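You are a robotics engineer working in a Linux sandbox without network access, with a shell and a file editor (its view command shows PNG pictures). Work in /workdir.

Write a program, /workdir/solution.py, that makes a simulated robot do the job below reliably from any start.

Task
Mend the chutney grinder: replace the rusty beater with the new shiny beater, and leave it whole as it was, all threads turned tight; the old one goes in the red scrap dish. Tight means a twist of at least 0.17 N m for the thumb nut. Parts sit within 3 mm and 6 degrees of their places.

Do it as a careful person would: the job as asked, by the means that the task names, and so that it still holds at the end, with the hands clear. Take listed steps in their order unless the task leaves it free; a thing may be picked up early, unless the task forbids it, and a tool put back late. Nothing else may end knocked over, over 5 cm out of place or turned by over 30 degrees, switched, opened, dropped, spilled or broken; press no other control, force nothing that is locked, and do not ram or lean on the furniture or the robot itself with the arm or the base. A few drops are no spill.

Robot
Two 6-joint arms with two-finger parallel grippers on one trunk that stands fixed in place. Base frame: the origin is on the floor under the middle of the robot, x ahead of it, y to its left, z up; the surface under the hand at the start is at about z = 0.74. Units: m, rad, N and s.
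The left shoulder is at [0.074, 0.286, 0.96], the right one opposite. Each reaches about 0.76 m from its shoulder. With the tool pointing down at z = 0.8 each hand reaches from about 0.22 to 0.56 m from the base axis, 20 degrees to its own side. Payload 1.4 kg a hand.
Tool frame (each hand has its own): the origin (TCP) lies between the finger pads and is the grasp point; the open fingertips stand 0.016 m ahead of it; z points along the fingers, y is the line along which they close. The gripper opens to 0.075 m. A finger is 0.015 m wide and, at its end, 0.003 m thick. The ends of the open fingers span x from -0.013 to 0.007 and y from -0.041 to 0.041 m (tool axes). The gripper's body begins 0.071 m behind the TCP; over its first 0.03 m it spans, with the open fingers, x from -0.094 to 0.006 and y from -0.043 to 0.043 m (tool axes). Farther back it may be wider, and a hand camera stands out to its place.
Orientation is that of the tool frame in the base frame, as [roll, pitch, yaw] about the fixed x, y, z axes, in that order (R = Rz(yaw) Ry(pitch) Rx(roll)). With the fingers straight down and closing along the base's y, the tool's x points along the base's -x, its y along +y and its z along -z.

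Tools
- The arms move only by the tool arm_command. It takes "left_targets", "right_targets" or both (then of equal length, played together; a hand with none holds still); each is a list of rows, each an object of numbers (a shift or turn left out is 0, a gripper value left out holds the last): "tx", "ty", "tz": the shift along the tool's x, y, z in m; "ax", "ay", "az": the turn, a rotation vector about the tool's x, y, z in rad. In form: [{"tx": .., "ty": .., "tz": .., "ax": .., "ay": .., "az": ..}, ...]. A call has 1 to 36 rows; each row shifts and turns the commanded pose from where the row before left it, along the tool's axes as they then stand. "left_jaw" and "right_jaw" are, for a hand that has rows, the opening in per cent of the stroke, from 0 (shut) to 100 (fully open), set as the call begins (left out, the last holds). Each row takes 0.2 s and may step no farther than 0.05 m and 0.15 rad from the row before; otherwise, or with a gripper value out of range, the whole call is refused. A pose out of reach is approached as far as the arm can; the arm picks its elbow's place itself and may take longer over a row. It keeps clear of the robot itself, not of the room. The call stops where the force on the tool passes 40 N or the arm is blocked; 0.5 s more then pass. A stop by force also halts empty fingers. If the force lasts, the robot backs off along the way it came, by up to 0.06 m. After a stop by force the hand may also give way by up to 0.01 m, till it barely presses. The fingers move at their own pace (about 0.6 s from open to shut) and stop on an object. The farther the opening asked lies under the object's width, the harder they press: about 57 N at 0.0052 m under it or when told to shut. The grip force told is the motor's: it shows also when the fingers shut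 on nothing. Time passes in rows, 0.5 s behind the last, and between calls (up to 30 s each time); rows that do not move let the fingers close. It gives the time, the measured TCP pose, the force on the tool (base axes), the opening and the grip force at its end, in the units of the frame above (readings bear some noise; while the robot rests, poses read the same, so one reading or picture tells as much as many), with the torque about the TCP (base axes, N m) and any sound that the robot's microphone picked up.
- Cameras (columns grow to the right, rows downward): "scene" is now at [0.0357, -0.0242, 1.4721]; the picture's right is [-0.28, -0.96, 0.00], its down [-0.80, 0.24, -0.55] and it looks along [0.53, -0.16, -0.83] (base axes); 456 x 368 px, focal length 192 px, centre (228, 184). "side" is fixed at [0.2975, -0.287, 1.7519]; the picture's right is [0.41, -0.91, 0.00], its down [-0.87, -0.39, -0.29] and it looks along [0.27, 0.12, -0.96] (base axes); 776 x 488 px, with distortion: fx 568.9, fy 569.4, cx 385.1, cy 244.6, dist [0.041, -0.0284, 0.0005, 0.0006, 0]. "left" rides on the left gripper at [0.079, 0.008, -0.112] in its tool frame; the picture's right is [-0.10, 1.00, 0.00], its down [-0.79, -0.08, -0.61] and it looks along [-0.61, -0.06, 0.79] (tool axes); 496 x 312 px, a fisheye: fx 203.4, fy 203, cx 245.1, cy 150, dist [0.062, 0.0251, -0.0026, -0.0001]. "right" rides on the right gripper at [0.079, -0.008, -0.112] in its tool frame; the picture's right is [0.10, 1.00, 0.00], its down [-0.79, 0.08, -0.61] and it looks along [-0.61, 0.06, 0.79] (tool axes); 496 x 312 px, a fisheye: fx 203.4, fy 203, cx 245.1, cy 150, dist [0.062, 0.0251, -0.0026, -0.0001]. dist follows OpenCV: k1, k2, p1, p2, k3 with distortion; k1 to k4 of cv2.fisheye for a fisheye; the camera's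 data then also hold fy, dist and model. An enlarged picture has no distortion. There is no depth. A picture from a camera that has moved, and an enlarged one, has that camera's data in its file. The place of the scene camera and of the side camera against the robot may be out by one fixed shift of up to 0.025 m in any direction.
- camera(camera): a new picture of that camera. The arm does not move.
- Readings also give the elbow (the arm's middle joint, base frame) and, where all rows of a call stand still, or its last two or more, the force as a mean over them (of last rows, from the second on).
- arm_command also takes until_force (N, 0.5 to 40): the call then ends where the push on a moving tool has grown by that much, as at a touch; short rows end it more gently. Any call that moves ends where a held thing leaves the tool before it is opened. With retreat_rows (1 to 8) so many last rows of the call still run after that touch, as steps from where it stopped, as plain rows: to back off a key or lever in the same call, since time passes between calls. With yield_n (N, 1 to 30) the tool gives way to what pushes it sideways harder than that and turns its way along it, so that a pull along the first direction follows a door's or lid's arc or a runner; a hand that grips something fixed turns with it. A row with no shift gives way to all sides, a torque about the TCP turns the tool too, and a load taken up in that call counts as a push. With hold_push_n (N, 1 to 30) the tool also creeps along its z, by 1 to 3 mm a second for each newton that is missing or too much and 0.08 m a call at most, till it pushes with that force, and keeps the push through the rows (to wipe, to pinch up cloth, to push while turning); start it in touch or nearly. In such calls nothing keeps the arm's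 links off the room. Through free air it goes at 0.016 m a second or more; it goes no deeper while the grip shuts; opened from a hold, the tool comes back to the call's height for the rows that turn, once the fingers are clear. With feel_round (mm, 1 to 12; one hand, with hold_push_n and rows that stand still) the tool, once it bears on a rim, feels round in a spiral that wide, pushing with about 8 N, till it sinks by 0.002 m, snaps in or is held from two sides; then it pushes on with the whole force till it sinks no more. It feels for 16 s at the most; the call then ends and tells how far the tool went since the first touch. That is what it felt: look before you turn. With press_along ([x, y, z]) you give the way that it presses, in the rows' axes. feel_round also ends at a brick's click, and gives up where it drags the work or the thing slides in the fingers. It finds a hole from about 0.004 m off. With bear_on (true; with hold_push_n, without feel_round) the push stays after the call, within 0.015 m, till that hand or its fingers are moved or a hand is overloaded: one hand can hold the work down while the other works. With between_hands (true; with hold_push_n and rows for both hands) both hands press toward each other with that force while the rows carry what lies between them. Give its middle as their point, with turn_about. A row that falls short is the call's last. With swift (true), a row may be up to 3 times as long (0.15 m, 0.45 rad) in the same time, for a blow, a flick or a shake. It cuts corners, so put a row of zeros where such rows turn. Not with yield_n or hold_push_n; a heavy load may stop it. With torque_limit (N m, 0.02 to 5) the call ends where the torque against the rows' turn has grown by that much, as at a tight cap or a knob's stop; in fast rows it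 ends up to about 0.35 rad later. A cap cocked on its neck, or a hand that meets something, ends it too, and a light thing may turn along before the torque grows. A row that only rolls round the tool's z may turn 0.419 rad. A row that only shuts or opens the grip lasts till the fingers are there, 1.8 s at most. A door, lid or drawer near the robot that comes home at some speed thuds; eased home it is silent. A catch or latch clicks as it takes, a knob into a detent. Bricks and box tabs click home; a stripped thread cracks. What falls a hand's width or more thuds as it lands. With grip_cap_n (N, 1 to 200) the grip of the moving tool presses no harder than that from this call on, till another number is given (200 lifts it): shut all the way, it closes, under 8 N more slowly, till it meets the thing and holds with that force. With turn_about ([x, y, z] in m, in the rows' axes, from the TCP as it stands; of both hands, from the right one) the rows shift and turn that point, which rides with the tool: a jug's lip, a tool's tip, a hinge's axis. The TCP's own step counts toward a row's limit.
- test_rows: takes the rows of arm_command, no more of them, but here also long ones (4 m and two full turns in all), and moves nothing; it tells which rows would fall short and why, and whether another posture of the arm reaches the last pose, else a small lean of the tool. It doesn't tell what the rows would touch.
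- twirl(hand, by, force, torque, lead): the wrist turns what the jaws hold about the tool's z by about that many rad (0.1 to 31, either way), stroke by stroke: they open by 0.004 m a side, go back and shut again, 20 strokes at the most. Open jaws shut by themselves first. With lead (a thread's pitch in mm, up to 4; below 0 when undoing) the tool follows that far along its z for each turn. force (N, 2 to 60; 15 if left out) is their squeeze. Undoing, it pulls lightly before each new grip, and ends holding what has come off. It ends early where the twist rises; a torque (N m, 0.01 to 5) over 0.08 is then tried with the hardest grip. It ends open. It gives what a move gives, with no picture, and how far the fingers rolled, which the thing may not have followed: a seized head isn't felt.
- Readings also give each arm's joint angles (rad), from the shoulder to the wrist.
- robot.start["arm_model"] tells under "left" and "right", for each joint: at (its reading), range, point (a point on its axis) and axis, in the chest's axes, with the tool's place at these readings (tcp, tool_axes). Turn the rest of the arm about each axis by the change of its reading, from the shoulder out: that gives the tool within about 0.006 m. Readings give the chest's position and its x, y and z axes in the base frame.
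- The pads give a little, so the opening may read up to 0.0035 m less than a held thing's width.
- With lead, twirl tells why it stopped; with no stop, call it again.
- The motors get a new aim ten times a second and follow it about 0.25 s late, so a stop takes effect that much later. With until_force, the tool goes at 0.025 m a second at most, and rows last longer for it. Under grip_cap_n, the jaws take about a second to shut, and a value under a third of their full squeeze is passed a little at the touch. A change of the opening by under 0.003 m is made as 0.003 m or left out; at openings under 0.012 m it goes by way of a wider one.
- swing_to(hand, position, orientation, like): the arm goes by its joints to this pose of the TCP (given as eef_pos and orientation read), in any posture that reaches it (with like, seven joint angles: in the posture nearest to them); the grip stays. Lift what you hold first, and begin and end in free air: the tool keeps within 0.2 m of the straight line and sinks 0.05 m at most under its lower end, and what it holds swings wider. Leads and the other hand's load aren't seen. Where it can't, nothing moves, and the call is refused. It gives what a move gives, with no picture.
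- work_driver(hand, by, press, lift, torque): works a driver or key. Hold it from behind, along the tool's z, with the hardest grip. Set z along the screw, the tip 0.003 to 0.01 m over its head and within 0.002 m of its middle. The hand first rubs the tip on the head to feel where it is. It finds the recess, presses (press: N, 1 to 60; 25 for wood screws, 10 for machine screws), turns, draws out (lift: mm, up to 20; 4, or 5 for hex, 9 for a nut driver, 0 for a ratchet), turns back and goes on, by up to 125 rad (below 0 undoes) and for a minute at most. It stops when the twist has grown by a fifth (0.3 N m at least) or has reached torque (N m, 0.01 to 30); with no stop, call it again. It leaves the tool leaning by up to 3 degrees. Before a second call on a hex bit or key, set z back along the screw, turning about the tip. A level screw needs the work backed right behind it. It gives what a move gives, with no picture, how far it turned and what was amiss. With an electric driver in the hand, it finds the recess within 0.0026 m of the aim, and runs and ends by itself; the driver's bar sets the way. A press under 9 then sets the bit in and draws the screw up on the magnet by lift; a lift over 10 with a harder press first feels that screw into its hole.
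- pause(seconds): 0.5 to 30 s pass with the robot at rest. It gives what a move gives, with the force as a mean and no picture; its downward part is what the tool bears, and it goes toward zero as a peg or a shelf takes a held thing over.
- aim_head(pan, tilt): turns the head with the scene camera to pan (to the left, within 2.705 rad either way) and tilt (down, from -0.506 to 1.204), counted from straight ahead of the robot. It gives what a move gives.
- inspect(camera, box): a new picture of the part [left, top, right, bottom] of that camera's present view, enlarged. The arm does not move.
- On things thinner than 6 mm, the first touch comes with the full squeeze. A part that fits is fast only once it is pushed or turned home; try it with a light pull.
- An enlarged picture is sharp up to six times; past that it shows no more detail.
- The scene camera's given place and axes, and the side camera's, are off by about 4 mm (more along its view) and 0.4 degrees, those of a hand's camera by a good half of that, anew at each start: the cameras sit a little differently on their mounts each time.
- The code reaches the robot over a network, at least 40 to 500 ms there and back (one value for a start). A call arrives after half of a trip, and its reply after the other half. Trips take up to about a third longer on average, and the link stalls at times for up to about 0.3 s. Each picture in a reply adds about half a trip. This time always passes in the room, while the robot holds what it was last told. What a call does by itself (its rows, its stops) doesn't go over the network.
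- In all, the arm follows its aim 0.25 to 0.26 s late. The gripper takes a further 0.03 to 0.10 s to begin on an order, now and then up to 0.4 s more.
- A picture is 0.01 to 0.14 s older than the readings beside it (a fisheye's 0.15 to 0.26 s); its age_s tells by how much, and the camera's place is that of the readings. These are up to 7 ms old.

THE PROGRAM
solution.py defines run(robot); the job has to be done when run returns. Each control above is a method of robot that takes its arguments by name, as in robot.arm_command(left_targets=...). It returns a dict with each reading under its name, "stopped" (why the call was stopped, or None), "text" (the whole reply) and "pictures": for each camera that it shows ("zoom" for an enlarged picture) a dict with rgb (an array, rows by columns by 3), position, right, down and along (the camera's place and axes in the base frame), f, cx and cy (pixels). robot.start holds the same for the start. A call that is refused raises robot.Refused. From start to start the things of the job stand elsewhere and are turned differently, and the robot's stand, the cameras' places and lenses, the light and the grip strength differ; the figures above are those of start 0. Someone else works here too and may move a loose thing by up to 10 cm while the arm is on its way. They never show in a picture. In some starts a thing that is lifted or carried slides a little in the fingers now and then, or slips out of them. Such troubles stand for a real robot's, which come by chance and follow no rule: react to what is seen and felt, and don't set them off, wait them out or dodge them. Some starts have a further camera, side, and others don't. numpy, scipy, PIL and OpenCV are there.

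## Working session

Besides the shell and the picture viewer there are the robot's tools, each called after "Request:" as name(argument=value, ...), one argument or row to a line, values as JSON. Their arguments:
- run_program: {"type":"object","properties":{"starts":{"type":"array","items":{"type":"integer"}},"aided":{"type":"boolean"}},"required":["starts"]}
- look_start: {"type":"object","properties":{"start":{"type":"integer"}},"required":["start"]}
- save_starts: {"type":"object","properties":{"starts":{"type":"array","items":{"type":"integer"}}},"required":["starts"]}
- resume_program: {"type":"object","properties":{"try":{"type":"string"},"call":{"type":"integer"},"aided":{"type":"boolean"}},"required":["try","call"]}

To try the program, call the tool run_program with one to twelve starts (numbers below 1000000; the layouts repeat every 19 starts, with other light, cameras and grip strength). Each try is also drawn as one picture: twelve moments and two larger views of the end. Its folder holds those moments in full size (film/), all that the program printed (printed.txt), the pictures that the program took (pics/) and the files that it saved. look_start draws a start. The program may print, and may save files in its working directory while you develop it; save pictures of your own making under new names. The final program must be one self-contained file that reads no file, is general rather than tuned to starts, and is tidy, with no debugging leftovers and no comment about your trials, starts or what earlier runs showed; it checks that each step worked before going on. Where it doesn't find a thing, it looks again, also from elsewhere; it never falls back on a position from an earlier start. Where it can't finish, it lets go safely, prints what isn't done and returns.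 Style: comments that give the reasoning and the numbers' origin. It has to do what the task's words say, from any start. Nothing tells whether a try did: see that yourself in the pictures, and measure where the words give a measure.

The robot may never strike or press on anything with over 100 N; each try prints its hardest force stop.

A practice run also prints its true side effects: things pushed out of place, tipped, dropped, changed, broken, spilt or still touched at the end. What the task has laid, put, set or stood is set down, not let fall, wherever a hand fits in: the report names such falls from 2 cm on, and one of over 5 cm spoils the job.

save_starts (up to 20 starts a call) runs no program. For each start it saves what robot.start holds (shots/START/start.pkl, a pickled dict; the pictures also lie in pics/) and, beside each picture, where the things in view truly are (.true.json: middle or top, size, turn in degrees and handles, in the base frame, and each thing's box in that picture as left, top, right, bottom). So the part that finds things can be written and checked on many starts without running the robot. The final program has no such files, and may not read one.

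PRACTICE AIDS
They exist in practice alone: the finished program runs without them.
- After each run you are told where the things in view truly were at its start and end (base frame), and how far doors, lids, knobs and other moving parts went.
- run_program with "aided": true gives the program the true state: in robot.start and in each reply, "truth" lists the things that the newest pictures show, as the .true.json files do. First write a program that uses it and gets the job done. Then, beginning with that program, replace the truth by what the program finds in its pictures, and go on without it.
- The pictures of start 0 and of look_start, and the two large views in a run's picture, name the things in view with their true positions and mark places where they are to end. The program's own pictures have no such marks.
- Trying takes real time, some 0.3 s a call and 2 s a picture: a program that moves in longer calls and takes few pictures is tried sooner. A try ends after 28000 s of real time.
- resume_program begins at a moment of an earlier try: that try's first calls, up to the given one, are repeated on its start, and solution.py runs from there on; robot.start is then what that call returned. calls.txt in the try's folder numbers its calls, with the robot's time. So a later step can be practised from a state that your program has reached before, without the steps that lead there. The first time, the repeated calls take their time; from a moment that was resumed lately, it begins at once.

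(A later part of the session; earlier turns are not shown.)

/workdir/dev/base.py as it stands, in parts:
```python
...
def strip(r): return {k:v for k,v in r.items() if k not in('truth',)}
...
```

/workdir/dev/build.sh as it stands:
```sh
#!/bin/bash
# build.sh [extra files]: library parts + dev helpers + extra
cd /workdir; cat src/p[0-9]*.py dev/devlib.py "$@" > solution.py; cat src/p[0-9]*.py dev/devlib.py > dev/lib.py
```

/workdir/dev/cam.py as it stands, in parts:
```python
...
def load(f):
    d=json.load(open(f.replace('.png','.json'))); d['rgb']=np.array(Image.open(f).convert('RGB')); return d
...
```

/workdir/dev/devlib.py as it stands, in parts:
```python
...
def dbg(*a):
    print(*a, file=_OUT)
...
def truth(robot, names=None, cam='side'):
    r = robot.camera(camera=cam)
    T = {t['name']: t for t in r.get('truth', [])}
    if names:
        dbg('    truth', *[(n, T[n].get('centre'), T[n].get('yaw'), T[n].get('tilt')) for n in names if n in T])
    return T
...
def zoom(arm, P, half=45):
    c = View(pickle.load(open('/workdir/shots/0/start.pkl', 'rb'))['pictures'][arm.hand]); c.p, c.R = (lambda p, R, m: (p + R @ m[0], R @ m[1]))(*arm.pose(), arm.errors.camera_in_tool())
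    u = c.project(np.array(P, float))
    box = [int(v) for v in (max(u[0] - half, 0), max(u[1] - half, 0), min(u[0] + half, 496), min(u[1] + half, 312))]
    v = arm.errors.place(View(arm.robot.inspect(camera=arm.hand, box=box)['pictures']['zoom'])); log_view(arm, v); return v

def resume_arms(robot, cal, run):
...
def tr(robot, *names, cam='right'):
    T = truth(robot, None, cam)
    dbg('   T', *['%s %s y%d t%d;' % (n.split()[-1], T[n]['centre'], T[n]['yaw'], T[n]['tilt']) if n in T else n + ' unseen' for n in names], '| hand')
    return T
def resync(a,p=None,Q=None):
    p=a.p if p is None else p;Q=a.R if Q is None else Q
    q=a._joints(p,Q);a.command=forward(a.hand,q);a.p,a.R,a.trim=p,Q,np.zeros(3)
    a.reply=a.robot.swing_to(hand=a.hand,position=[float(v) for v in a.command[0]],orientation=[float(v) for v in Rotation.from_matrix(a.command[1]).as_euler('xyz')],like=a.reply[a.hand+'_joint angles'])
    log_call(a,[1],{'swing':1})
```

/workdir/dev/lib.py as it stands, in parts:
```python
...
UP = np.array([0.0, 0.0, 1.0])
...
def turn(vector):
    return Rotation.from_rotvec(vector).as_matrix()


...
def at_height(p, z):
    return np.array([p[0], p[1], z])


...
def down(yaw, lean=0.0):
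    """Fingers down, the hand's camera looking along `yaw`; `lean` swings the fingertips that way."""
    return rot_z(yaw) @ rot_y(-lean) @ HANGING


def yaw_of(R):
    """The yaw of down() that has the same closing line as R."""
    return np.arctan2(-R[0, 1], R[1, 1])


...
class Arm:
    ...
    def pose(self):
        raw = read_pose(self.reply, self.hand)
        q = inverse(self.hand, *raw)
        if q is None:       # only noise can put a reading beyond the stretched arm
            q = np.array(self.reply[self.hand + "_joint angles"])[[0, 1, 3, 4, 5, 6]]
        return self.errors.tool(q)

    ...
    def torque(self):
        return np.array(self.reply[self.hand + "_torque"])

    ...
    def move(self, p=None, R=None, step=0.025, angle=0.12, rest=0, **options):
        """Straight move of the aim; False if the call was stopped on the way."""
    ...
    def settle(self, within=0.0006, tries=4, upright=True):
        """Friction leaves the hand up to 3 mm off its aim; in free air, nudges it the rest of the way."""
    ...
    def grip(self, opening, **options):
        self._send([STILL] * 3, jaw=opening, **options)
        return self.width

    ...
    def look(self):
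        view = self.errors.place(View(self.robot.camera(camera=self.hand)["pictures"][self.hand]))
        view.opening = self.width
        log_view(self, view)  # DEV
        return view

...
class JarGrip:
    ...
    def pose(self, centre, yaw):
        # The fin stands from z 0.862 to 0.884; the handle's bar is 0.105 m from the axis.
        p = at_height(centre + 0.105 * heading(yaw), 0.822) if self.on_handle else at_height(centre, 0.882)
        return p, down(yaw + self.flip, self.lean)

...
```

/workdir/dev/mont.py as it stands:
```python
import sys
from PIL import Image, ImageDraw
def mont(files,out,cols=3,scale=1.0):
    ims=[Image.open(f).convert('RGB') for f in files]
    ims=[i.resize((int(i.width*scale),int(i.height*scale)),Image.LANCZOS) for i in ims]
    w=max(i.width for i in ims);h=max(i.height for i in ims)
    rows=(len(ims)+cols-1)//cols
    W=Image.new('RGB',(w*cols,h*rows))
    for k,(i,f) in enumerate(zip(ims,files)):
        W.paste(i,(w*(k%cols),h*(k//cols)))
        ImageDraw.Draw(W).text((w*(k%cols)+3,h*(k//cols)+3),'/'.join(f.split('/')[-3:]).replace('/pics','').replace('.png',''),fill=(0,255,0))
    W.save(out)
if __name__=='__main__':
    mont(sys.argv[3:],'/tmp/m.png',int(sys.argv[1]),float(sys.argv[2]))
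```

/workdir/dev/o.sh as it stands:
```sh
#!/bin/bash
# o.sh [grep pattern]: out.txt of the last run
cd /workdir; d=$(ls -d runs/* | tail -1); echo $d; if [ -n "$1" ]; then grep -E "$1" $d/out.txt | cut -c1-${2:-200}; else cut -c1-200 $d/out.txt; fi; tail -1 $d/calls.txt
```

```bash
cd /workdir; d=$(ls -d runs/* | tail -1); grep -vE "^(left_|right_|chest|head|t:)" $d/out.txt | grep -E "torque_limit|swing|T nut" | cut -c1-330 | tail -48;  tail -4 $d/out.txt
```

```text
  . r t480.6 n1 {'swing': 1} [ 0.3899 -0.071   0.8453] e [-1.6  0.5  1.8] [0.2 0.3 0.5] F [-1.3 -0.2  2.3] T [-0.01  0.06  0.05] w 0.0335 g 0.1 
  . r t491.9 n18 {'torque_limit': 0.15} [ 0.3934 -0.0725  0.8419] e [ 1.9 -1.  -1.1] [-0.3 -0.6  0.5] F [4.3 3.5 0.1] T [-0.26 -0.1   0.05] w 0.0227 g 58.4 
   T nut [0.393, -0.063, 0.834] y-99 t0; jar [0.376, -0.047, 0.796] y136 t0; | hand
  . r t503.9 n18 {'torque_limit': 0.15} [ 0.3931 -0.0722  0.8417] e [ 1.6 -0.7 -0.8] [-0.6 -0.2  0.5] F [5.4 4.  0.6] T [-0.21  0.05  0.05] w 0.0223 g 58.0 
   T nut [0.393, -0.064, 0.833] y128 t0; jar [0.376, -0.047, 0.796] y136 t0; | hand
  . r t516.1 n18 {'torque_limit': 0.15} [ 0.3939 -0.0733  0.841 ] e [ 2.4 -1.8 -1. ] [-0.5 -0.3  0.1] F [5.2 3.7 0.1] T [-0.2   0.11  0.08] w 0.0227 g 58.2 
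   T nut [0.392, -0.064, 0.833] y-10 t0; jar [0.376, -0.048, 0.796] y136 t0; | hand
  . r t528.7 n18 {'torque_limit': 0.15} [ 0.3927 -0.0728  0.8398] e [ 1.2 -1.3 -1.7] [-0.5 -0.5  0.3] F [ 5.9  3.4 -0.2] T [-0.26  0.08  0.06] w 0.0223 g 57.5 
   T nut [0.392, -0.064, 0.832] y-143 t0; jar [0.375, -0.048, 0.796] y136 t0; | hand
  . r t541.1 n18 {'torque_limit': 0.15} [ 0.3922 -0.0723  0.8398] e [ 0.7 -0.8 -1.2] [-0.4 -0.3  0.2] F [6.7 2.7 1.1] T [-0.25  0.24  0.  ] w 0.0227 g 58.1 
   T nut [0.392, -0.064, 0.832] y80 t0; jar [0.376, -0.048, 0.796] y136 t0; | hand
  . r t554.0 n18 {'torque_limit': 0.15} [ 0.3925 -0.0725  0.8401] e [ 1.  -1.  -0.4] [-0.6 -0.1  0.8] F [3.  2.4 2.2] T [-0.04 -0.16  0.08] w 0.0227 g 58.0 
   T nut [0.392, -0.064, 0.831] y-55 t0; jar [0.376, -0.048, 0.796] y136 t0; | hand
  . r t566.2 n18 {'torque_limit': 0.15} [ 0.3927 -0.0721  0.8376] e [ 1.2 -0.6 -2.4] [-0.4 -0.   0.4] F [4.1 3.8 0.3] T [-0.09  0.1   0.05] w 0.0227 g 57.9 
   T nut [0.392, -0.064, 0.831] y168 t0; jar [0.376, -0.048, 0.796] y136 t0; | hand
  . r t579.4 n18 {'torque_limit': 0.15} [ 0.3929 -0.0725  0.8376] e [ 1.4 -1.  -1.9] [-0.4 -0.2  0.3] F [6.1 5.4 0.9] T [-0.39  0.2   0.1 ] w 0.0227 g 57.9 
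   T nut [0.393, -0.064, 0.83] y33 t0; jar [0.376, -0.048, 0.796] y136 t0; | hand
  . r t591.2 n18 {'torque_limit': 0.15} [ 0.3921 -0.072   0.8366] e [ 0.6 -0.5 -2.4] [-0.3  0.2  0.5] F [3.8 2.5 0.3] T [-0.14 -0.04  0.06] w 0.0227 g 57.8 
   T nut [0.393, -0.064, 0.83] y-105 t0; jar [0.376, -0.048, 0.796] y136 t0; | hand
  . r t604.5 n18 {'torque_limit': 0.15} [ 0.3925 -0.0729  0.8363] e [ 1.  -1.4 -2.2] [-0.4 -0.4  0.4] F [5.1 3.5 1.2] T [-0.24  0.17  0.05] w 0.023 g 58.7 
   T nut [0.392, -0.064, 0.829] y119 t0; jar [0.376, -0.048, 0.796] y136 t0; | hand
  . r t616.9 n18 {'torque_limit': 0.15} [ 0.3921 -0.0726  0.8355] e [ 0.6 -1.1 -2.5] [-0.3  0.   0.5] F [ 4.1  4.  -0.4] T [-0.16 -0.02  0.1 ] w 0.0227 g 57.8 
   T nut [0.392, -0.064, 0.829] y-18 t0; jar [0.376, -0.048, 0.796] y136 t0; | hand
  . r t629.9 n18 {'torque_limit': 0.15} [ 0.3922 -0.0728  0.8353] e [ 0.7 -1.3 -2.2] [-0.3  0.   0.3] F [4.7 4.2 1.1] T [-0.31 -0.02  0.08] w 0.023 g 57.7 
   T nut [0.392, -0.064, 0.828] y-154 t0; jar [0.376, -0.048, 0.796] y136 t0; | hand
  . r t642.7 n18 {'torque_limit': 0.15} [ 0.3934 -0.0731  0.8343] e [ 1.9 -1.6 -2.7] [-0.5 -0.5  0.2] F [6.8 4.2 0.3] T [-0.37  0.23  0.07] w 0.0223 g 58.1 
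   T nut [0.392, -0.064, 0.828] y70 t0; jar [0.376, -0.048, 0.796] y136 t0; | hand
  . r t656.7 n18 {'torque_limit': 0.15} [ 0.3923 -0.0723  0.8343] e [ 0.8 -0.8 -2.2] [-0.4  0.   0.2] F [5.1 4.2 0.1] T [-0.31  0.04  0.06] w 0.023 g 57.9 
   T nut [0.392, -0.064, 0.828] y-67 t0; jar [0.376, -0.048, 0.796] y136 t0; | hand
  . r t670.1 n18 {'torque_limit': 0.15} [ 0.3932 -0.0728  0.8333] e [ 1.7 -1.3 -2.7] [-0.5 -0.2  0.4] F [1.5 2.6 0. ] T [-0.34  0.01  0.13] w 0.0223 g 58.0 
   T nut [0.392, -0.064, 0.827] y159 t0; jar [0.376, -0.048, 0.796] y136 t0; | hand
  . r t679.9 n18 {'torque_limit': 0.15} [ 0.3918 -0.0735  0.8331] e [ 0.3 -2.  -2.4] [-0.5  0.4 89.1] F [2.7 2.3 0.4] T [-0.06 -0.13 -0.07] w 0.023 g 57.9 ['stopped in row 7 (right hand): the torque grew by the amount asked; the commanded pose is now the measured one']
   T nut [0.392, -0.064, 0.827] y111 t0; jar [0.376, -0.048, 0.796] y136 t0; | hand
  . r t675.8 n18  [ 0.3911 -0.0727  0.8331] e [-0.4 -1.2 -2.9] [-0.3  0.3 -0.4] F [ 3.   3.2 -0.2] T [ 0.    0.01 -0.03] w 0.0335 g 0.2 
  . r t677.1 n3 {'jaw': 0.0} [ 0.3922 -0.0731  0.8332] e [ 0.7 -1.6 -2.8] [-0.2 -0.1 -0.2] F [ 4.2  3.4 -0.1] T [-0.05 -0.01 -0.04] w 0.023 g 58.5 
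  . r t679.9 n18 {'torque_limit': 0.15} [ 0.3918 -0.0735  0.8331] e [ 0.3 -2.  -2.4] [-0.5  0.4 89.1] F [2.7 2.3 0.4] T [-0.06 -0.13 -0.07] w 0.023 g 57.9 ['stopped in row 7 (right hand): the torque grew by the amount asked; the commanded pose is now the measured one']
   T nut [0.392, -0.064, 0.827] y111 t0; jar [0.376, -0.048, 0.796] y136 t0; | hand
```

```bash
cd /workdir; cat > dev/e10.py <<'E'
def run(robot):
    L,R=resume_arms(robot,'/workdir/runs/008_start5/cal.pkl','024_start5')
    y0=yaw_of(R.R)
    for k in range(36):
        R.move(R=down(y0-0.025*(k+1)),rest=2)
        T=truth(robot,None,'right');y=np.degrees(yaw_of(R.pose()[1]))
        dbg('X',k,'cmd %.1f got %.1f'%(np.degrees(y0-0.025*(k+1)),y),'Tz',R.torque[2],'nut',T['thumb nut']['yaw'],'jar',T['chutney jar']['yaw'],'beater',T.get('rusty beater',{}).get('yaw'),[l for l in R.reply['text'].split('\n') if 'heard' in l or 'stop' in l])
E
dev/build.sh dev/e10.py; tail -1 runs/024_start5/calls.txt
```

```text
480 680.0 s camera
```

Request:
resume_program(
  try="024_start5",
  call=480,
  aided=true,
)

```text
start 5: the program ran to its end; ended at 726 s after 72 calls; force stops 0; side effects: chutney jar is still touched; chutney nut is still touched; picture: runs/025_start5/film.png
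truly, at the start (base frame, m): chutney jar middle [0.395, -0.019, 0.795], turned -72.0 degrees; shiny beater middle [0.578, -0.137, 0.749], turned -78.0 degrees; sealing collar middle [0.388, 0.003, 0.813], turned -72.0 degrees; thumb nut middle [0.388, 0.003, 0.827], turned -72.0 degrees; chutney jar lid middle [0.393, -0.013, 0.864], turned -72.0 degrees; rusty beater middle [0.388, 0.003, 0.799], turned -72.0 degrees; scrap dish top [0.612, -0.295, 0.744], turned -92.0 degrees; brass tray middle [0.398, -0.333, 0.748], turned -90.0 degrees; filter lid middle [0.323, 0.262, 0.753], turned -90.0 degrees; filter pot middle [0.423, 0.257, 0.775], turned -90.0 degrees; pressing disc middle [0.328, 0.362, 0.769], turned -90.0 degrees; pierced cup middle [0.423, 0.362, 0.773], turned -90.0 degrees; red scrap dish middle [0.612, -0.295, 0.751], turned -92.0 degrees
truly, at the end (base frame, m): chutney jar middle [0.374, -0.05, 0.796], turned 135.0 degrees; shiny beater middle [0.578, -0.137, 0.749], turned -78.0 degrees; sealing collar middle [0.39, -0.067, 0.813], turned 116.0 degrees; thumb nut middle [0.39, -0.067, 0.827], turned 87.0 degrees; chutney jar lid middle [0.393, -0.351, 0.764], turned 101.0 degrees; rusty beater middle [0.39, -0.067, 0.799], turned 133.0 degrees; scrap dish top [0.612, -0.295, 0.744], turned -92.0 degrees; filter lid middle [0.323, 0.262, 0.753], turned -90.0 degrees; filter pot middle [0.423, 0.257, 0.775], turned -90.0 degrees; brass tray middle [0.398, -0.333, 0.748], turned -90.0 degrees; red scrap dish middle [0.612, -0.295, 0.751], turned -92.0 degrees; pressing disc middle [0.328, 0.362, 0.769], turned -90.0 degrees; leaflet middle [0.757, 0.009, 0.889], turned -80.0 degrees; pierced cup middle [0.423, 0.362, 0.773], turned -90.0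 degrees; napkin middle [0.632, 0.313, 0.758], its own corners [[0.551, 0.354, 0.741], [0.606, 0.26, 0.741], [0.758, 0.276, 0.741], [0.608, 0.364, 0.747]], 20% lying open
```

```bash
cd /workdir; dev/o.sh ^X
```

```text
runs/025_start5
X 0 cmd 53.5 got 54.7 Tz 0.05 nut 111.0 jar 136.0 beater 137.0 []
X 1 cmd 52.0 got 54.2 Tz 0.11 nut 110.0 jar 136.0 beater 137.0 []
X 2 cmd 50.6 got 53.0 Tz 0.19 nut 109.0 jar 136.0 beater 137.0 []
X 3 cmd 49.2 got 51.9 Tz 0.21 nut 108.0 jar 136.0 beater 136.0 []
X 4 cmd 47.7 got 50.4 Tz 0.19 nut 107.0 jar 136.0 beater 136.0 []
X 5 cmd 46.3 got 49.2 Tz 0.18 nut 106.0 jar 136.0 beater 136.0 []
X 6 cmd 44.9 got 47.9 Tz 0.25 nut 104.0 jar 136.0 beater 136.0 []
X 7 cmd 43.4 got 46.7 Tz 0.35 nut 103.0 jar 136.0 beater 136.0 []
X 8 cmd 42.0 got 45.1 Tz 0.31 nut 102.0 jar 136.0 beater 136.0 []
X 9 cmd 40.6 got 44.3 Tz 0.31 nut 101.0 jar 136.0 beater 136.0 []
X 10 cmd 39.1 got 42.8 Tz 0.33 nut 100.0 jar 136.0 beater 135.0 []
X 11 cmd 37.7 got 41.5 Tz 0.38 nut 99.0 jar 136.0 beater 135.0 []
X 12 cmd 36.3 got 40.0 Tz 0.38 nut 98.0 jar 136.0 beater 135.0 []
X 13 cmd 34.9 got 38.4 Tz 0.37 nut 97.0 jar 136.0 beater 135.0 []
X 14 cmd 33.4 got 37.1 Tz 0.35 nut 97.0 jar 136.0 beater 135.0 []
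X 15 cmd 32.0 got 35.3 Tz 0.33 nut 96.0 jar 136.0 beater 135.0 []
X 16 cmd 30.6 got 33.8 Tz 0.38 nut 96.0 jar 136.0 beater 135.0 []
X 17 cmd 29.1 got 32.1 Tz 0.3 nut 95.0 jar 136.0 beater 135.0 []
X 18 cmd 27.7 got 31.0 Tz 0.26 nut 95.0 jar 136.0 beater 135.0 []
X 19 cmd 26.3 got 29.2 Tz 0.22 nut 95.0 jar 136.0 beater 135.0 []
X 20 cmd 24.8 got 27.5 Tz 0.26 nut 95.0 jar 136.0 beater 135.0 []
X 21 cmd 23.4 got 25.9 Tz 0.22 nut 95.0 jar 136.0 beater 135.0 []
X 22 cmd 22.0 got 24.3 Tz 0.15 nut 95.0 jar 136.0 beater 135.0 []
X 23 cmd 20.5 got 23.3 Tz 0.2 nut 95.0 jar 136.0 beater 135.0 []
X 24 cmd 19.1 got 22.2 Tz 0.25 nut 94.0 jar 136.0 beater 135.0 []
X 25 cmd 17.7 got 20.7 Tz 0.27 nut 94.0 jar 136.0 beater 135.0 []
X 26 cmd 16.2 got 19.5 Tz 0.31 nut 94.0 jar 135.0 beater 134.0 []
X 27 cmd 14.8 got 18.4 Tz 0.34 nut 93.0 jar 135.0 beater 134.0 []
X 28 cmd 13.4 got 17.0 Tz 0.44 nut 93.0 jar 135.0 beater 134.0 []
X 29 cmd 11.9 got 16.2 Tz 0.42 nut 92.0 jar 135.0 beater 134.0 []
X 30 cmd 10.5 got 14.5 Tz 0.48 nut 91.0 jar 135.0 beater 134.0 []
X 31 cmd 9.1 got 13.5 Tz 0.49 nut 91.0 jar 135.0 beater 134.0 []
X 32 cmd 7.6 got 12.3 Tz 0.48 nut 90.0 jar 135.0 beater 133.0 []
X 33 cmd 6.2 got 11.0 Tz 0.55 nut 89.0 jar 135.0 beater 133.0 []
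X 34 cmd 4.8 got 9.7 Tz 0.54 nut 88.0 jar 135.0 beater 133.0 []
X 35 cmd 3.3 got 8.3 Tz 0.58 nut 87.0 jar 135.0 beater 133.0 []
552 726.0 s camera
```

```bash
cd /workdir; sed -i 's/024_start5/025_start5/; s/y0-0.025\*(k+1)/y0-0.04*(k+1)/g; s/range(36)/range(30)/' dev/e10.py; echo "    dbg('X',T['thumb nut'],T['chutney jar'])" >> dev/e10.py; dev/build.sh dev/e10.py
```

```text
(no output)
```

Request:
resume_program(
  try="025_start5",
  call=552,
  aided=true,
)

```text
start 5: the program ran to its end; ended at 764 s after 60 calls; force stops 0; side effects: chutney jar is still touched; chutney nut is still touched; picture: runs/026_start5/film.png
truly, at the start (base frame, m): chutney jar middle [0.395, -0.019, 0.795], turned -72.0 degrees; shiny beater middle [0.578, -0.137, 0.749], turned -78.0 degrees; sealing collar middle [0.388, 0.003, 0.813], turned -72.0 degrees; thumb nut middle [0.388, 0.003, 0.827], turned -72.0 degrees; chutney jar lid middle [0.393, -0.013, 0.864], turned -72.0 degrees; rusty beater middle [0.388, 0.003, 0.799], turned -72.0 degrees; scrap dish top [0.612, -0.295, 0.744], turned -92.0 degrees; brass tray middle [0.398, -0.333, 0.748], turned -90.0 degrees; filter lid middle [0.323, 0.262, 0.753], turned -90.0 degrees; filter pot middle [0.423, 0.257, 0.775], turned -90.0 degrees; pressing disc middle [0.328, 0.362, 0.769], turned -90.0 degrees; pierced cup middle [0.423, 0.362, 0.773], turned -90.0 degrees; red scrap dish middle [0.612, -0.295, 0.751], turned -92.0 degrees
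truly, at the end (base frame, m): chutney jar middle [0.373, -0.051, 0.796], turned 134.0 degrees; shiny beater middle [0.578, -0.137, 0.749], turned -78.0 degrees; sealing collar middle [0.388, -0.068, 0.813], turned 112.0 degrees; thumb nut middle [0.389, -0.068, 0.827], turned 78.0 degrees; chutney jar lid middle [0.393, -0.351, 0.764], turned 101.0 degrees; rusty beater middle [0.388, -0.069, 0.799], turned 131.0 degrees; scrap dish top [0.612, -0.295, 0.744], turned -92.0 degrees; filter lid middle [0.323, 0.262, 0.753], turned -90.0 degrees; filter pot middle [0.423, 0.257, 0.775], turned -90.0 degrees; brass tray middle [0.398, -0.333, 0.748], turned -90.0 degrees; red scrap dish middle [0.612, -0.295, 0.751], turned -92.0 degrees; pressing disc middle [0.328, 0.362, 0.769], turned -90.0 degrees; leaflet middle [0.757, 0.009, 0.889], turned -80.0 degrees; pierced cup middle [0.423, 0.362, 0.773], turned -90.0 degrees; napkin middle [0.632, 0.313, 0.758], its own corners [[0.551, 0.354, 0.741], [0.606, 0.26, 0.741], [0.758, 0.276, 0.741], [0.608, 0.364, 0.747]], 20% lying open
```

```bash
cd /workdir; dev/o.sh ^X 400
```

```text
runs/026_start5
X 0 cmd 1.0 got 6.3 Tz 0.58 nut 86.0 jar 135.0 beater 132.0 []
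X 1 cmd -1.2 got 3.7 Tz 0.48 nut 86.0 jar 135.0 beater 132.0 []
X 2 cmd -3.5 got 1.0 Tz 0.5 nut 85.0 jar 135.0 beater 132.0 []
X 3 cmd -5.8 got -1.7 Tz 0.42 nut 85.0 jar 135.0 beater 132.0 []
X 4 cmd -8.1 got -4.3 Tz 0.41 nut 84.0 jar 135.0 beater 132.0 []
X 5 cmd -10.4 got -6.7 Tz 0.36 nut 84.0 jar 135.0 beater 132.0 []
X 6 cmd -12.7 got -9.6 Tz 0.3 nut 84.0 jar 135.0 beater 132.0 []
X 7 cmd -15.0 got -11.6 Tz 0.31 nut 84.0 jar 135.0 beater 132.0 []
X 8 cmd -17.3 got -14.6 Tz 0.2 nut 84.0 jar 135.0 beater 132.0 []
X 9 cmd -19.6 got -17.1 Tz 0.22 nut 84.0 jar 135.0 beater 132.0 []
X 10 cmd -21.9 got -18.8 Tz 0.26 nut 84.0 jar 135.0 beater 132.0 []
X 11 cmd -24.2 got -20.4 Tz 0.33 nut 84.0 jar 135.0 beater 132.0 []
X 12 cmd -26.5 got -22.4 Tz 0.4 nut 83.0 jar 135.0 beater 132.0 []
X 13 cmd -28.7 got -24.2 Tz 0.53 nut 83.0 jar 135.0 beater 132.0 []
X 14 cmd -31.0 got -26.2 Tz 0.51 nut 82.0 jar 134.0 beater 132.0 []
X 15 cmd -33.3 got -28.0 Tz 0.54 nut 81.0 jar 134.0 beater 131.0 []
X 16 cmd -35.6 got -30.3 Tz 0.57 nut 81.0 jar 134.0 beater 131.0 []
X 17 cmd -37.9 got -32.9 Tz 0.54 nut 80.0 jar 134.0 beater 131.0 []
X 18 cmd -40.2 got -35.6 Tz 0.45 nut 80.0 jar 134.0 beater 131.0 []
X 19 cmd -42.5 got -38.2 Tz 0.42 nut 80.0 jar 134.0 beater 131.0 []
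X 20 cmd -44.8 got -41.0 Tz 0.32 nut 80.0 jar 134.0 beater 131.0 []
X 21 cmd -47.1 got -43.4 Tz 0.35 nut 80.0 jar 134.0 beater 131.0 []
X 22 cmd -49.4 got -46.4 Tz 0.25 nut 79.0 jar 134.0 beater 131.0 []
X 23 cmd -51.7 got -48.9 Tz 0.25 nut 80.0 jar 134.0 beater 131.0 []
X 24 cmd -54.0 got -51.2 Tz 0.15 nut 80.0 jar 134.0 beater 131.0 []
X 25 cmd -56.2 got -52.8 Tz 0.25 nut 80.0 jar 134.0 beater 131.0 []
X 26 cmd -58.5 got -54.9 Tz 0.32 nut 79.0 jar 134.0 beater 131.0 []
X 27 cmd -60.8 got -56.5 Tz 0.41 nut 79.0 jar 134.0 beater 131.0 []
X 28 cmd -63.1 got -58.4 Tz 0.48 nut 79.0 jar 134.0 beater 131.0 []
X 29 cmd -65.4 got -60.5 Tz 0.54 nut 78.0 jar 134.0 beater 131.0 []
X {'name': 'thumb nut', 'centre': [0.389, -0.068, 0.827], 'size': [0.024, 0.024, 0.018], 'yaw': 78.0, 'tilt': 0, 'foot_top_z': [0.818, 0.836]} {'name': 'chutney jar', 'centre': [0.373, -0.051, 0.796], 'size': [0.186, 0.14, 0.111], 'yaw': 134.0, 'tilt': 0, 'foot_top_z': [0.74, 0.851], 'handles': [[0.315, 0.008, 0.817]]}
612 764.4 s camera
```

```bash
cd /workdir
cat > dev/e10.py <<'E'
def run(robot):
    L,R=resume_arms(robot,'/workdir/runs/008_start5/cal.pkl','025_start5')
    R.grip(0.036);resync(R);R.move(at_height(R.p,0.90))
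    T=tr(robot,'thumb nut','chutney jar');J=at_height(np.array(T['thumb nut']['centre'])-[0.0015,0.0095,0],0);jy=np.radians(T['chutney jar']['yaw'])
    C=np.array([0.394,-0.3772,0]);y=np.radians(101-180)
    R.move(C+[0,0,0.88],down(y));R.move(C+[0,0,0.81]);R.settle(0.001);zoom(R,C+[0,0,0.77],150);R.move(C+[0,0,0.782],step=0.008);R.settle(0.001,upright=False);R.grip(0);tr(robot,'chutney jar lid')
    R.move(C+[0,0,0.915]);R.move(J+[0,0,0.915],down(jy-np.pi));R.settle(0.001);R.look();tr(robot,'chutney jar lid','chutney jar','thumb nut')
    for z in np.arange(0.902,0.866,-0.003):
        R.move(J+[0,0,z],step=0.003,rest=2);tr(robot,'chutney jar lid')
E
dev/build.sh dev/e10.py
```

```text
(no output)
```

Request:
resume_program(
  try="025_start5",
  call=552,
  aided=true,
)

```text
start 5: the program ran to its end; ended at 766 s after 44 calls; force stops 0; side effects: chutney jar is still touched; chutney lid is still touched; picture: runs/027_start5/film.png
truly, at the start (base frame, m): chutney jar middle [0.395, -0.019, 0.795], turned -72.0 degrees; shiny beater middle [0.578, -0.137, 0.749], turned -78.0 degrees; sealing collar middle [0.388, 0.003, 0.813], turned -72.0 degrees; thumb nut middle [0.388, 0.003, 0.827], turned -72.0 degrees; chutney jar lid middle [0.393, -0.013, 0.864], turned -72.0 degrees; rusty beater middle [0.388, 0.003, 0.799], turned -72.0 degrees; scrap dish top [0.612, -0.295, 0.744], turned -92.0 degrees; brass tray middle [0.398, -0.333, 0.748], turned -90.0 degrees; filter lid middle [0.323, 0.262, 0.753], turned -90.0 degrees; filter pot middle [0.423, 0.257, 0.775], turned -90.0 degrees; pressing disc middle [0.328, 0.362, 0.769], turned -90.0 degrees; pierced cup middle [0.423, 0.362, 0.773], turned -90.0 degrees; red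 scrap dish middle [0.612, -0.295, 0.751], turned -92.0 degrees
truly, at the end (base frame, m): chutney jar middle [0.374, -0.05, 0.795], turned 135.0 degrees; shiny beater middle [0.578, -0.137, 0.749], turned -78.0 degrees; sealing collar middle [0.39, -0.067, 0.813], turned 117.0 degrees; thumb nut middle [0.39, -0.066, 0.827], turned 87.0 degrees; chutney jar lid middle [0.376, -0.055, 0.867], turned 134.0 degrees; rusty beater middle [0.39, -0.067, 0.799], turned 133.0 degrees; scrap dish top [0.612, -0.295, 0.744], turned -92.0 degrees; filter lid middle [0.323, 0.262, 0.753], turned -90.0 degrees; filter pot middle [0.423, 0.257, 0.775], turned -90.0 degrees; brass tray middle [0.398, -0.333, 0.748], turned -90.0 degrees; red scrap dish middle [0.612, -0.295, 0.751], turned -92.0 degrees; pressing disc middle [0.328, 0.362, 0.769], turned -90.0 degrees; leaflet middle [0.757, 0.009, 0.889], turned -80.0 degrees; pierced cup middle [0.423, 0.362, 0.773], turned -90.0 degrees; napkin middle [0.632, 0.313, 0.758], its own corners [[0.551, 0.354, 0.741], [0.606, 0.26, 0.741], [0.758, 0.276, 0.741], [0.608, 0.364, 0.747]], 20% lying open
```

```bash
cd /workdir; dev/o.sh . 230
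```

```text
runs/027_start5
  . r t727.5 n3 {'jaw': 48.0} [ 0.3929 -0.075   0.8325] e [ 0.9 -1.4 -0.7] [0.3 0.3 1.8] F [ 2.6  2.  -0.6] T [0.05 0.01 0.06] w 0.0356 g 0.0 
  . r t728.3 n1 {'swing': 1} [ 0.3909 -0.0739  0.8325] e [-1.  -0.2 -0.7] [0.3 0.3 0.6] F [ 5.7  3.6 -0.4] T [-0.02  0.04  0.07] w 0.0356 g 0.1 
  . r t729.4 n3  [ 0.3905 -0.0744  0.8979] e [-1.5 -0.7 -2.1] [0.3 0.2 0.5] F [-1.5 -0.2 -2. ] T [ 0.05 -0.02  0.06] w 0.0356 g 0.1 
   T nut [0.39, -0.067, 0.827] y87 t0; jar [0.374, -0.05, 0.796] y135 t0; | hand
  . r t732.9 n13  [ 0.3938 -0.3776  0.8795] e [-0.2 -0.4 -0.5] [-0.3  0.   0.5] F [-3.8  1.  -0.5] T [ 0.   -0.04  0.05] w 0.0356 g 0.0 
  . r t734.1 n3  [ 0.3946 -0.3784  0.8111] e [ 0.6 -1.2  1.1] [-0.2 -0.   0.4] F [ 0.  -0.4  1.4] T [0.01 0.06 0.04] w 0.0356 g 0.0 
  . r t735.1 n2  [ 0.3941 -0.3777  0.81  ] e [ 0.1 -0.5 -0. ] [-0.2  0.1  0.4] F [ 0.6 -1.   1.1] T [ 0.01 -0.01  0.01] w 0.0356 g 0.1 
  view 1 
  . r t736.5 n4  [ 0.3927 -0.3777  0.7834] e [-1.3 -0.5  1.4] [-0.2 -0.   0.2] F [ 0.7 -0.4  1.2] T [0.   0.05 0.03] w 0.0356 g 0.0 
  . r t737.5 n2  [ 0.3925 -0.3771  0.7822] e [-1.5  0.1  0.2] [-0.2  0.2  0.4] F [-3.7  0.4  0.4] T [ 0.01 -0.03  0.  ] w 0.0356 g 0.0 
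  . r t738.5 n2  [ 0.3944 -0.3774  0.7827] e [ 0.4 -0.2  0.7] [-0.2  0.   0.4] F [-1.9  0.2  1.1] T [-0.01 -0.03  0.07] w 0.0356 g 0.1 
  . r t739.9 n3 {'jaw': 0.0} [ 0.3949 -0.3769  0.7827] e [0.9 0.3 0.7] [-0.3 -0.2  0.2] F [-0.1 -0.8  1.8] T [ 0.05 -0.01  0.05] w 0.0133 g 57.9 
   T lid [0.389, -0.352, 0.764] y100 t0; | hand
  . r t741.8 n6  [ 0.3948 -0.3757  0.9139] e [ 0.8  1.5 -1.1] [-0.2  0.   0.1] F [-0.3 -0.2 -2.7] T [ 0.   -0.06  0.05] w 0.0133 g 57.8 
  . r t745.0 n13  [ 0.3871 -0.0764  0.9158] e [-1.4  0.1  0.8] [ 0.1 -0.2  0.4] F [1.2 1.2 0. ] T [-0.01  0.06 -0.01] w 0.013 g 58.6 
  . r t746.0 n2  [ 0.3877 -0.0769  0.9151] e [-0.8 -0.4  0.1] [-0.  -0.2  0.3] F [-2.8 -1.  -1.4] T [0.05 0.03 0.02] w 0.013 g 57.9 
  view 2 
   T lid [0.375, -0.056, 0.893] y135 t3; jar [0.374, -0.05, 0.795] y135 t0; nut [0.39, -0.066, 0.827] y87 t0; | hand
  . r t748.2 n7  [ 0.3888 -0.0767  0.9032] e [ 0.3 -0.2  1.2] [-0.  -0.1  0.1] F [-0.7  0.4  0.7] T [ 0.01  0.04 -0.02] w 0.013 g 57.5 
   T lid [0.376, -0.056, 0.881] y135 t3; | hand
  . r t749.6 n4  [ 0.3881 -0.0769  0.8995] e [-0.4 -0.4  0.5] [-0.1 -0.1  0.1] F [0.6 0.3 0.7] T [-0.01  0.08  0.02] w 0.013 g 57.8 
   T lid [0.375, -0.056, 0.877] y135 t3; | hand
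  . r t751.1 n4  [ 0.3886 -0.077   0.8962] e [ 0.1 -0.5  0.2] [-0.  -0.1  0.1] F [-2.8 -0.7 -0. ] T [0.02 0.03 0.  ] w 0.013 g 58.4 
   T lid [0.376, -0.056, 0.874] y134 t3; | hand
  . r t752.6 n4  [ 0.3893 -0.0768  0.894 ] e [ 0.8 -0.3  1. ] [-0.  -0.2  0.1] F [-0.6  0.4  0.9] T [0.   0.01 0.02] w 0.013 g 57.9 
   T lid [0.376, -0.056, 0.872] y134 t3; | hand
  . r t754.1 n4  [ 0.3886 -0.0772  0.8922] e [ 0.1 -0.7  2.2] [-0.  -0.2  0.1] F [0.5 1.  4.9] T [-0.18  0.08  0.02] w 0.013 g 57.8 
   T lid [0.376, -0.056, 0.87] y134 t3; | hand
  . r t755.6 n4  [ 0.3881 -0.077   0.8914] e [-0.4 -0.5  4.4] [ 0.2 -0.1  0. ] F [ 5.5  2.5 11.9] T [-0.4   0.27  0.06] w 0.013 g 57.8 
   T lid [0.376, -0.056, 0.87] y134 t2; | hand
  . r t757.0 n4  [ 0.3875 -0.0765  0.8905] e [-1.   0.   6.5] [ 0.5 -0.2  0.1] F [ 4.9  2.  15.5] T [-0.54  0.34  0.08] w 0.013 g 58.3 
   T lid [0.376, -0.056, 0.87] y134 t2; | hand
  . r t758.5 n4  [ 0.3871 -0.0758  0.8898] e [-1.4  0.7  8.8] [ 0.6 -0.1  0.1] F [ 5.   1.3 19. ] T [-0.65  0.42  0.07] w 0.013 g 57.7 
   T lid [0.376, -0.056, 0.87] y134 t2; | hand
  . r t760.0 n4  [ 0.3874 -0.0757  0.8887] e [-1.1  0.8 10.7] [ 0.8 -0.1  0. ] F [ 4.1  0.8 20.1] T [-0.6   0.44  0.05] w 0.0133 g 57.5 
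   T lid [0.376, -0.056, 0.869] y134 t2; | hand
  . r t761.5 n4  [ 0.3864 -0.0758  0.8868] e [-2.1  0.7 11.8] [ 0.9  0.  -0. ] F [ 4.8  0.3 22.7] T [-0.77  0.52  0.07] w 0.0133 g 57.8 
   T lid [0.376, -0.056, 0.868] y134 t2; | hand
  . r t763.0 n4  [ 0.3869 -0.0755  0.8856] e [-1.6  1.  13.6] [ 1. -0. -0.] F [ 2.1 -1.  24.4] T [-0.58  0.31  0.06] w 0.0137 g 58.3 
   T lid [0.376, -0.055, 0.867] y134 t3; | hand
  . r t764.4 n4  [ 0.3861 -0.0758  0.8841] e [-2.4  0.7 15.1] [1.  0.3 0. ] F [ 3.8 -1.3 27.6] T [-0.58  0.35  0.03] w 0.0137 g 58.0 
   T lid [0.376, -0.055, 0.868] y134 t3; | hand
  . r t765.9 n4  [ 0.3855 -0.0762  0.8817] e [-3.   0.3 15.7] [ 1.   0.5 -0.1] F [ 4.6 -0.8 29. ] T [-0.57  0.33  0.08] w 0.0137 g 57.8 
   T lid [0.376, -0.055, 0.867] y134 t3; | hand
596 766.0 s camera
```

```bash
cd /workdir; cat > dev/e10.py <<'E'
def run(robot):
    L,R=resume_arms(robot,'/workdir/runs/008_start5/cal.pkl','027_start5')
    J=np.array([0.388,-0.076,0.86])
    L.look();R.look()
    R.move(R.p+0.014*UP,step=0.004);R.grip(0.036);tr(robot,'chutney jar lid');R.move(at_height(R.p,0.92));tr(robot,'chutney jar lid');R.look()
    L.look()
    R.move(J+[0.0,-0.14,0.0],down(1.4,0.5));zoom(R,J,130)
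    R.move(J+[0.0,-0.12,-0.06],down(1.4,0.8));zoom(R,J,130)
E
dev/build.sh dev/e10.py
```

```text
(no output)
```

Request:
resume_program(
  try="027_start5",
  call=596,
  aided=true,
)

```text
start 5: the program ran to its end; ended at 776 s after 13 calls; force stops 0; side effects: chutney jar is still touched; picture: runs/028_start5/film.png
truly, at the start (base frame, m): chutney jar middle [0.395, -0.019, 0.795], turned -72.0 degrees; shiny beater middle [0.578, -0.137, 0.749], turned -78.0 degrees; sealing collar middle [0.388, 0.003, 0.813], turned -72.0 degrees; thumb nut middle [0.388, 0.003, 0.827], turned -72.0 degrees; chutney jar lid middle [0.393, -0.013, 0.864], turned -72.0 degrees; rusty beater middle [0.388, 0.003, 0.799], turned -72.0 degrees; scrap dish top [0.612, -0.295, 0.744], turned -92.0 degrees; brass tray middle [0.398, -0.333, 0.748], turned -90.0 degrees; filter lid middle [0.323, 0.262, 0.753], turned -90.0 degrees; filter pot middle [0.423, 0.257, 0.775], turned -90.0 degrees; pressing disc middle [0.328, 0.362, 0.769], turned -90.0 degrees; pierced cup middle [0.423, 0.362, 0.773], turned -90.0 degrees; red scrap dish middle [0.612, -0.295, 0.751], turned -92.0 degrees
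truly, at the end (base frame, m): chutney jar middle [0.374, -0.05, 0.795], turned 135.0 degrees; shiny beater middle [0.578, -0.137, 0.749], turned -78.0 degrees; thumb nut middle [0.39, -0.066, 0.827], turned 87.0 degrees; chutney jar lid middle [0.377, -0.056, 0.868], turned 134.0 degrees; rusty beater middle [0.39, -0.067, 0.799], turned 133.0 degrees; scrap dish top [0.612, -0.295, 0.744], turned -92.0 degrees; brass tray middle [0.398, -0.333, 0.748], turned -90.0 degrees; red scrap dish middle [0.612, -0.295, 0.751], turned -92.0 degrees; filter lid middle [0.323, 0.262, 0.753], turned -90.0 degrees; filter pot middle [0.423, 0.257, 0.775], turned -90.0 degrees; pressing disc middle [0.328, 0.362, 0.769], turned -90.0 degrees; pierced cup middle [0.423, 0.362, 0.773], turned -90.0 degrees; leaflet middle [0.757, 0.009, 0.889], turned -80.0 degrees; napkin middle [0.632, 0.313, 0.758], its own corners [[0.551, 0.354, 0.741], [0.606, 0.26, 0.741], [0.758, 0.276, 0.741], [0.608, 0.364, 0.747]], 20% lying open
```

```bash
cd /workdir; cat > dev/vm.py <<'E'
# vm.py RUN COLS SCALE n n n : montage of logged views -> /tmp/m.png
import sys,pickle,glob
sys.path.insert(0,'/workdir/dev')
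from PIL import Image
from mont import mont
run=sorted(glob.glob('/workdir/runs/%s*'%sys.argv[1]))[-1];fs=[]
for n in sys.argv[4:]:
    d=pickle.load(open(run+'/views/%03d.pkl'%int(n),'rb'));f='/tmp/v%s.png'%n;Image.fromarray(d['rgb']).save(f);fs.append(f)
mont(fs,'/tmp/m.png',int(sys.argv[2]),float(sys.argv[3]))
E
dev/o.sh . 230; python3 dev/vm.py 028 3 1.1 1 2 3 4 5 6
```

```text
runs/028_start5
  view 1 
  view 2 
  . r t767.6 n4  [ 0.3886 -0.0754  0.8851] e [0.1 1.1 5.1] [ 0.9 -0.2 -0. ] F [ 2.6 -1.  11.4] T [-0.33  0.2   0.03] w 0.014 g 58.2 
  . r t769.0 n3 {'jaw': 48.0} [ 0.3881 -0.076   0.8809] e [-0.4  0.5  0.9] [0.3 0.2 0.1] F [-2.3 -1.9  2. ] T [0.01 0.03 0.  ] w 0.036 g 0.1 
   T lid [0.377, -0.056, 0.868] y134 t4; | hand
  . r t770.1 n2  [ 0.3883 -0.0763  0.9178] e [-0.2  0.2 -2.2] [0.3 0.3 0.1] F [-0.9 -2.2 -2.3] T [ 0.06 -0.04  0.  ] w 0.036 g 0.1 
   T lid [0.377, -0.056, 0.868] y134 t4; | hand
  view 3 
  view 4 
  . r t774.8 n19  [ 0.3892 -0.2172  0.8605] e [ 1.2 -1.2  0.5] [-0.1 -0.6 -0.2] F [-0.9  0.8  1.1] T [-0.05  0.01 -0.06] w 0.036 g 0.0 
  view 5 
  . r t776.1 n3  [ 0.3876 -0.197   0.7995] e [-0.4 -1.  -0.5] [-0.4  0.2 -0.1] F [0.  0.8 2.1] T [-0.1   0.02  0.02] w 0.036 g 0.0 
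  view 6 
609 776.1 s inspect
```

View /tmp/m.png

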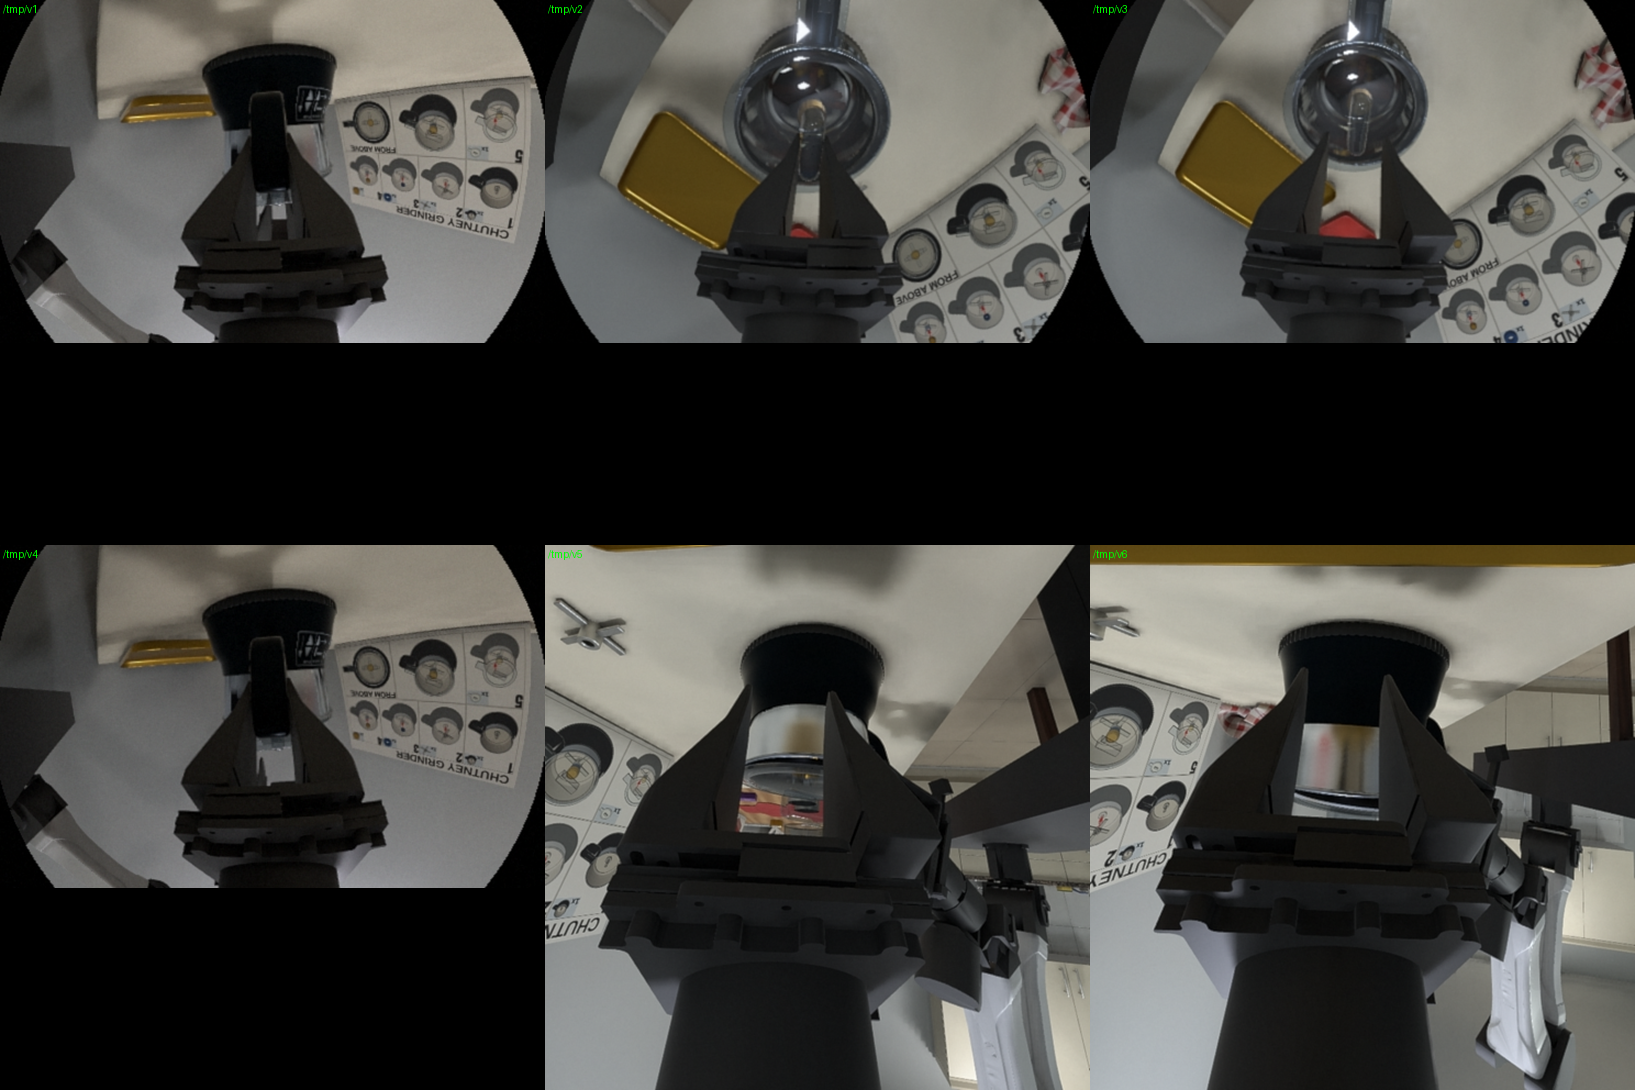

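```bash
cd /workdir; grep -n "746\.[0-9] s" runs/027_start5/calls.txt; cat > dev/e10.py <<'E'
def run(robot):
    L,R=resume_arms(robot,'/workdir/runs/008_start5/cal.pkl','027_start5')
    J=np.array([0.3897,-0.0745,0]);Q=R.R;side=Q[:,1];along=Q[:,0]
    z0=0.892-0.006   # TCP height at home (from the touch at 0.892 with the plug on the rim)
    for off in (0.0*along,0.003*along,-0.003*along):
        dbg('OFF',off)
        pivot=np.array(J)+off+0.056*side+(z0-0.038)*UP      # low edge of the plug when home
        def at(tilt,out,up):
            M=turn(np.cross(UP,side)*tilt);return pivot+M@(J+off+z0*UP-pivot)-out*side+up*UP,M@Q
        R.move(*at(0.12,0.006,0.02));R.settle(0.001);R.move(*at(0.12,0.006,0.002),step=0.005);tr(robot,'chutney jar lid')
        R.move(*at(0.12,-0.004,0.002),step=0.003,rest=2);tr(robot,'chutney jar lid','chutney jar')
        for t in (0.08,0.04,0.0):
            R.move(*at(t,-0.004,0.002-0.02*(0.12-t)),angle=0.015,rest=2);tr(robot,'chutney jar lid','chutney jar')
        for d in (0.003,0.006,0.009,0.012):
            R.move(*at(0,0,-d),step=0.002,rest=2);tr(robot,'chutney jar lid','chutney jar')
            if 'heard' in R.reply['text']: break
        for k in range(8):
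            R.move(R.p+0.004*UP,rest=1)
        tr(robot,'chutney jar lid','chutney jar')
E
dev/build.sh dev/e10.py
```

```text
568:568 746.0 s arm_command
569:569 746.1 s camera
570:570 746.2 s camera
```

Request:
resume_program(
  try="027_start5",
  call=570,
  aided=true,
)

```text
start 5: the program ran to its end; ended at 828 s after 96 calls; force stops 0; side effects: chutney jar is still touched; chutney lid is still touched; picture: runs/029_start5/film.png
truly, at the start (base frame, m): chutney jar middle [0.395, -0.019, 0.795], turned -72.0 degrees; shiny beater middle [0.578, -0.137, 0.749], turned -78.0 degrees; sealing collar middle [0.388, 0.003, 0.813], turned -72.0 degrees; thumb nut middle [0.388, 0.003, 0.827], turned -72.0 degrees; chutney jar lid middle [0.393, -0.013, 0.864], turned -72.0 degrees; rusty beater middle [0.388, 0.003, 0.799], turned -72.0 degrees; scrap dish top [0.612, -0.295, 0.744], turned -92.0 degrees; brass tray middle [0.398, -0.333, 0.748], turned -90.0 degrees; filter lid middle [0.323, 0.262, 0.753], turned -90.0 degrees; filter pot middle [0.423, 0.257, 0.775], turned -90.0 degrees; pressing disc middle [0.328, 0.362, 0.769], turned -90.0 degrees; pierced cup middle [0.423, 0.362, 0.773], turned -90.0 degrees; red scrap dish middle [0.612, -0.295, 0.751], turned -92.0 degrees
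truly, at the end (base frame, m): chutney jar middle [0.379, -0.058, 0.811], turned 135.0 degrees; shiny beater middle [0.578, -0.137, 0.749], turned -78.0 degrees; sealing collar middle [0.393, -0.073, 0.83], turned 116.0 degrees; thumb nut middle [0.393, -0.072, 0.844], turned 87.0 degrees; chutney jar lid middle [0.379, -0.058, 0.88], turned 134.0 degrees; rusty beater middle [0.394, -0.074, 0.816], turned 133.0 degrees; scrap dish top [0.612, -0.295, 0.744], turned -92.0 degrees; filter lid middle [0.323, 0.262, 0.753], turned -90.0 degrees; filter pot middle [0.423, 0.257, 0.775], turned -90.0 degrees; brass tray middle [0.398, -0.333, 0.748], turned -90.0 degrees; red scrap dish middle [0.612, -0.295, 0.751], turned -92.0 degrees; leaflet middle [0.757, 0.009, 0.889], turned -80.0 degrees; pressing disc middle [0.328, 0.362, 0.769], turned -90.0 degrees; pierced cup middle [0.423, 0.362, 0.773], turned -90.0 degrees; napkin middle [0.632, 0.313, 0.758], its own corners [[0.551, 0.354, 0.741], [0.606, 0.26, 0.741], [0.758, 0.276, 0.741], [0.608, 0.364, 0.747]], 20% lying open
```

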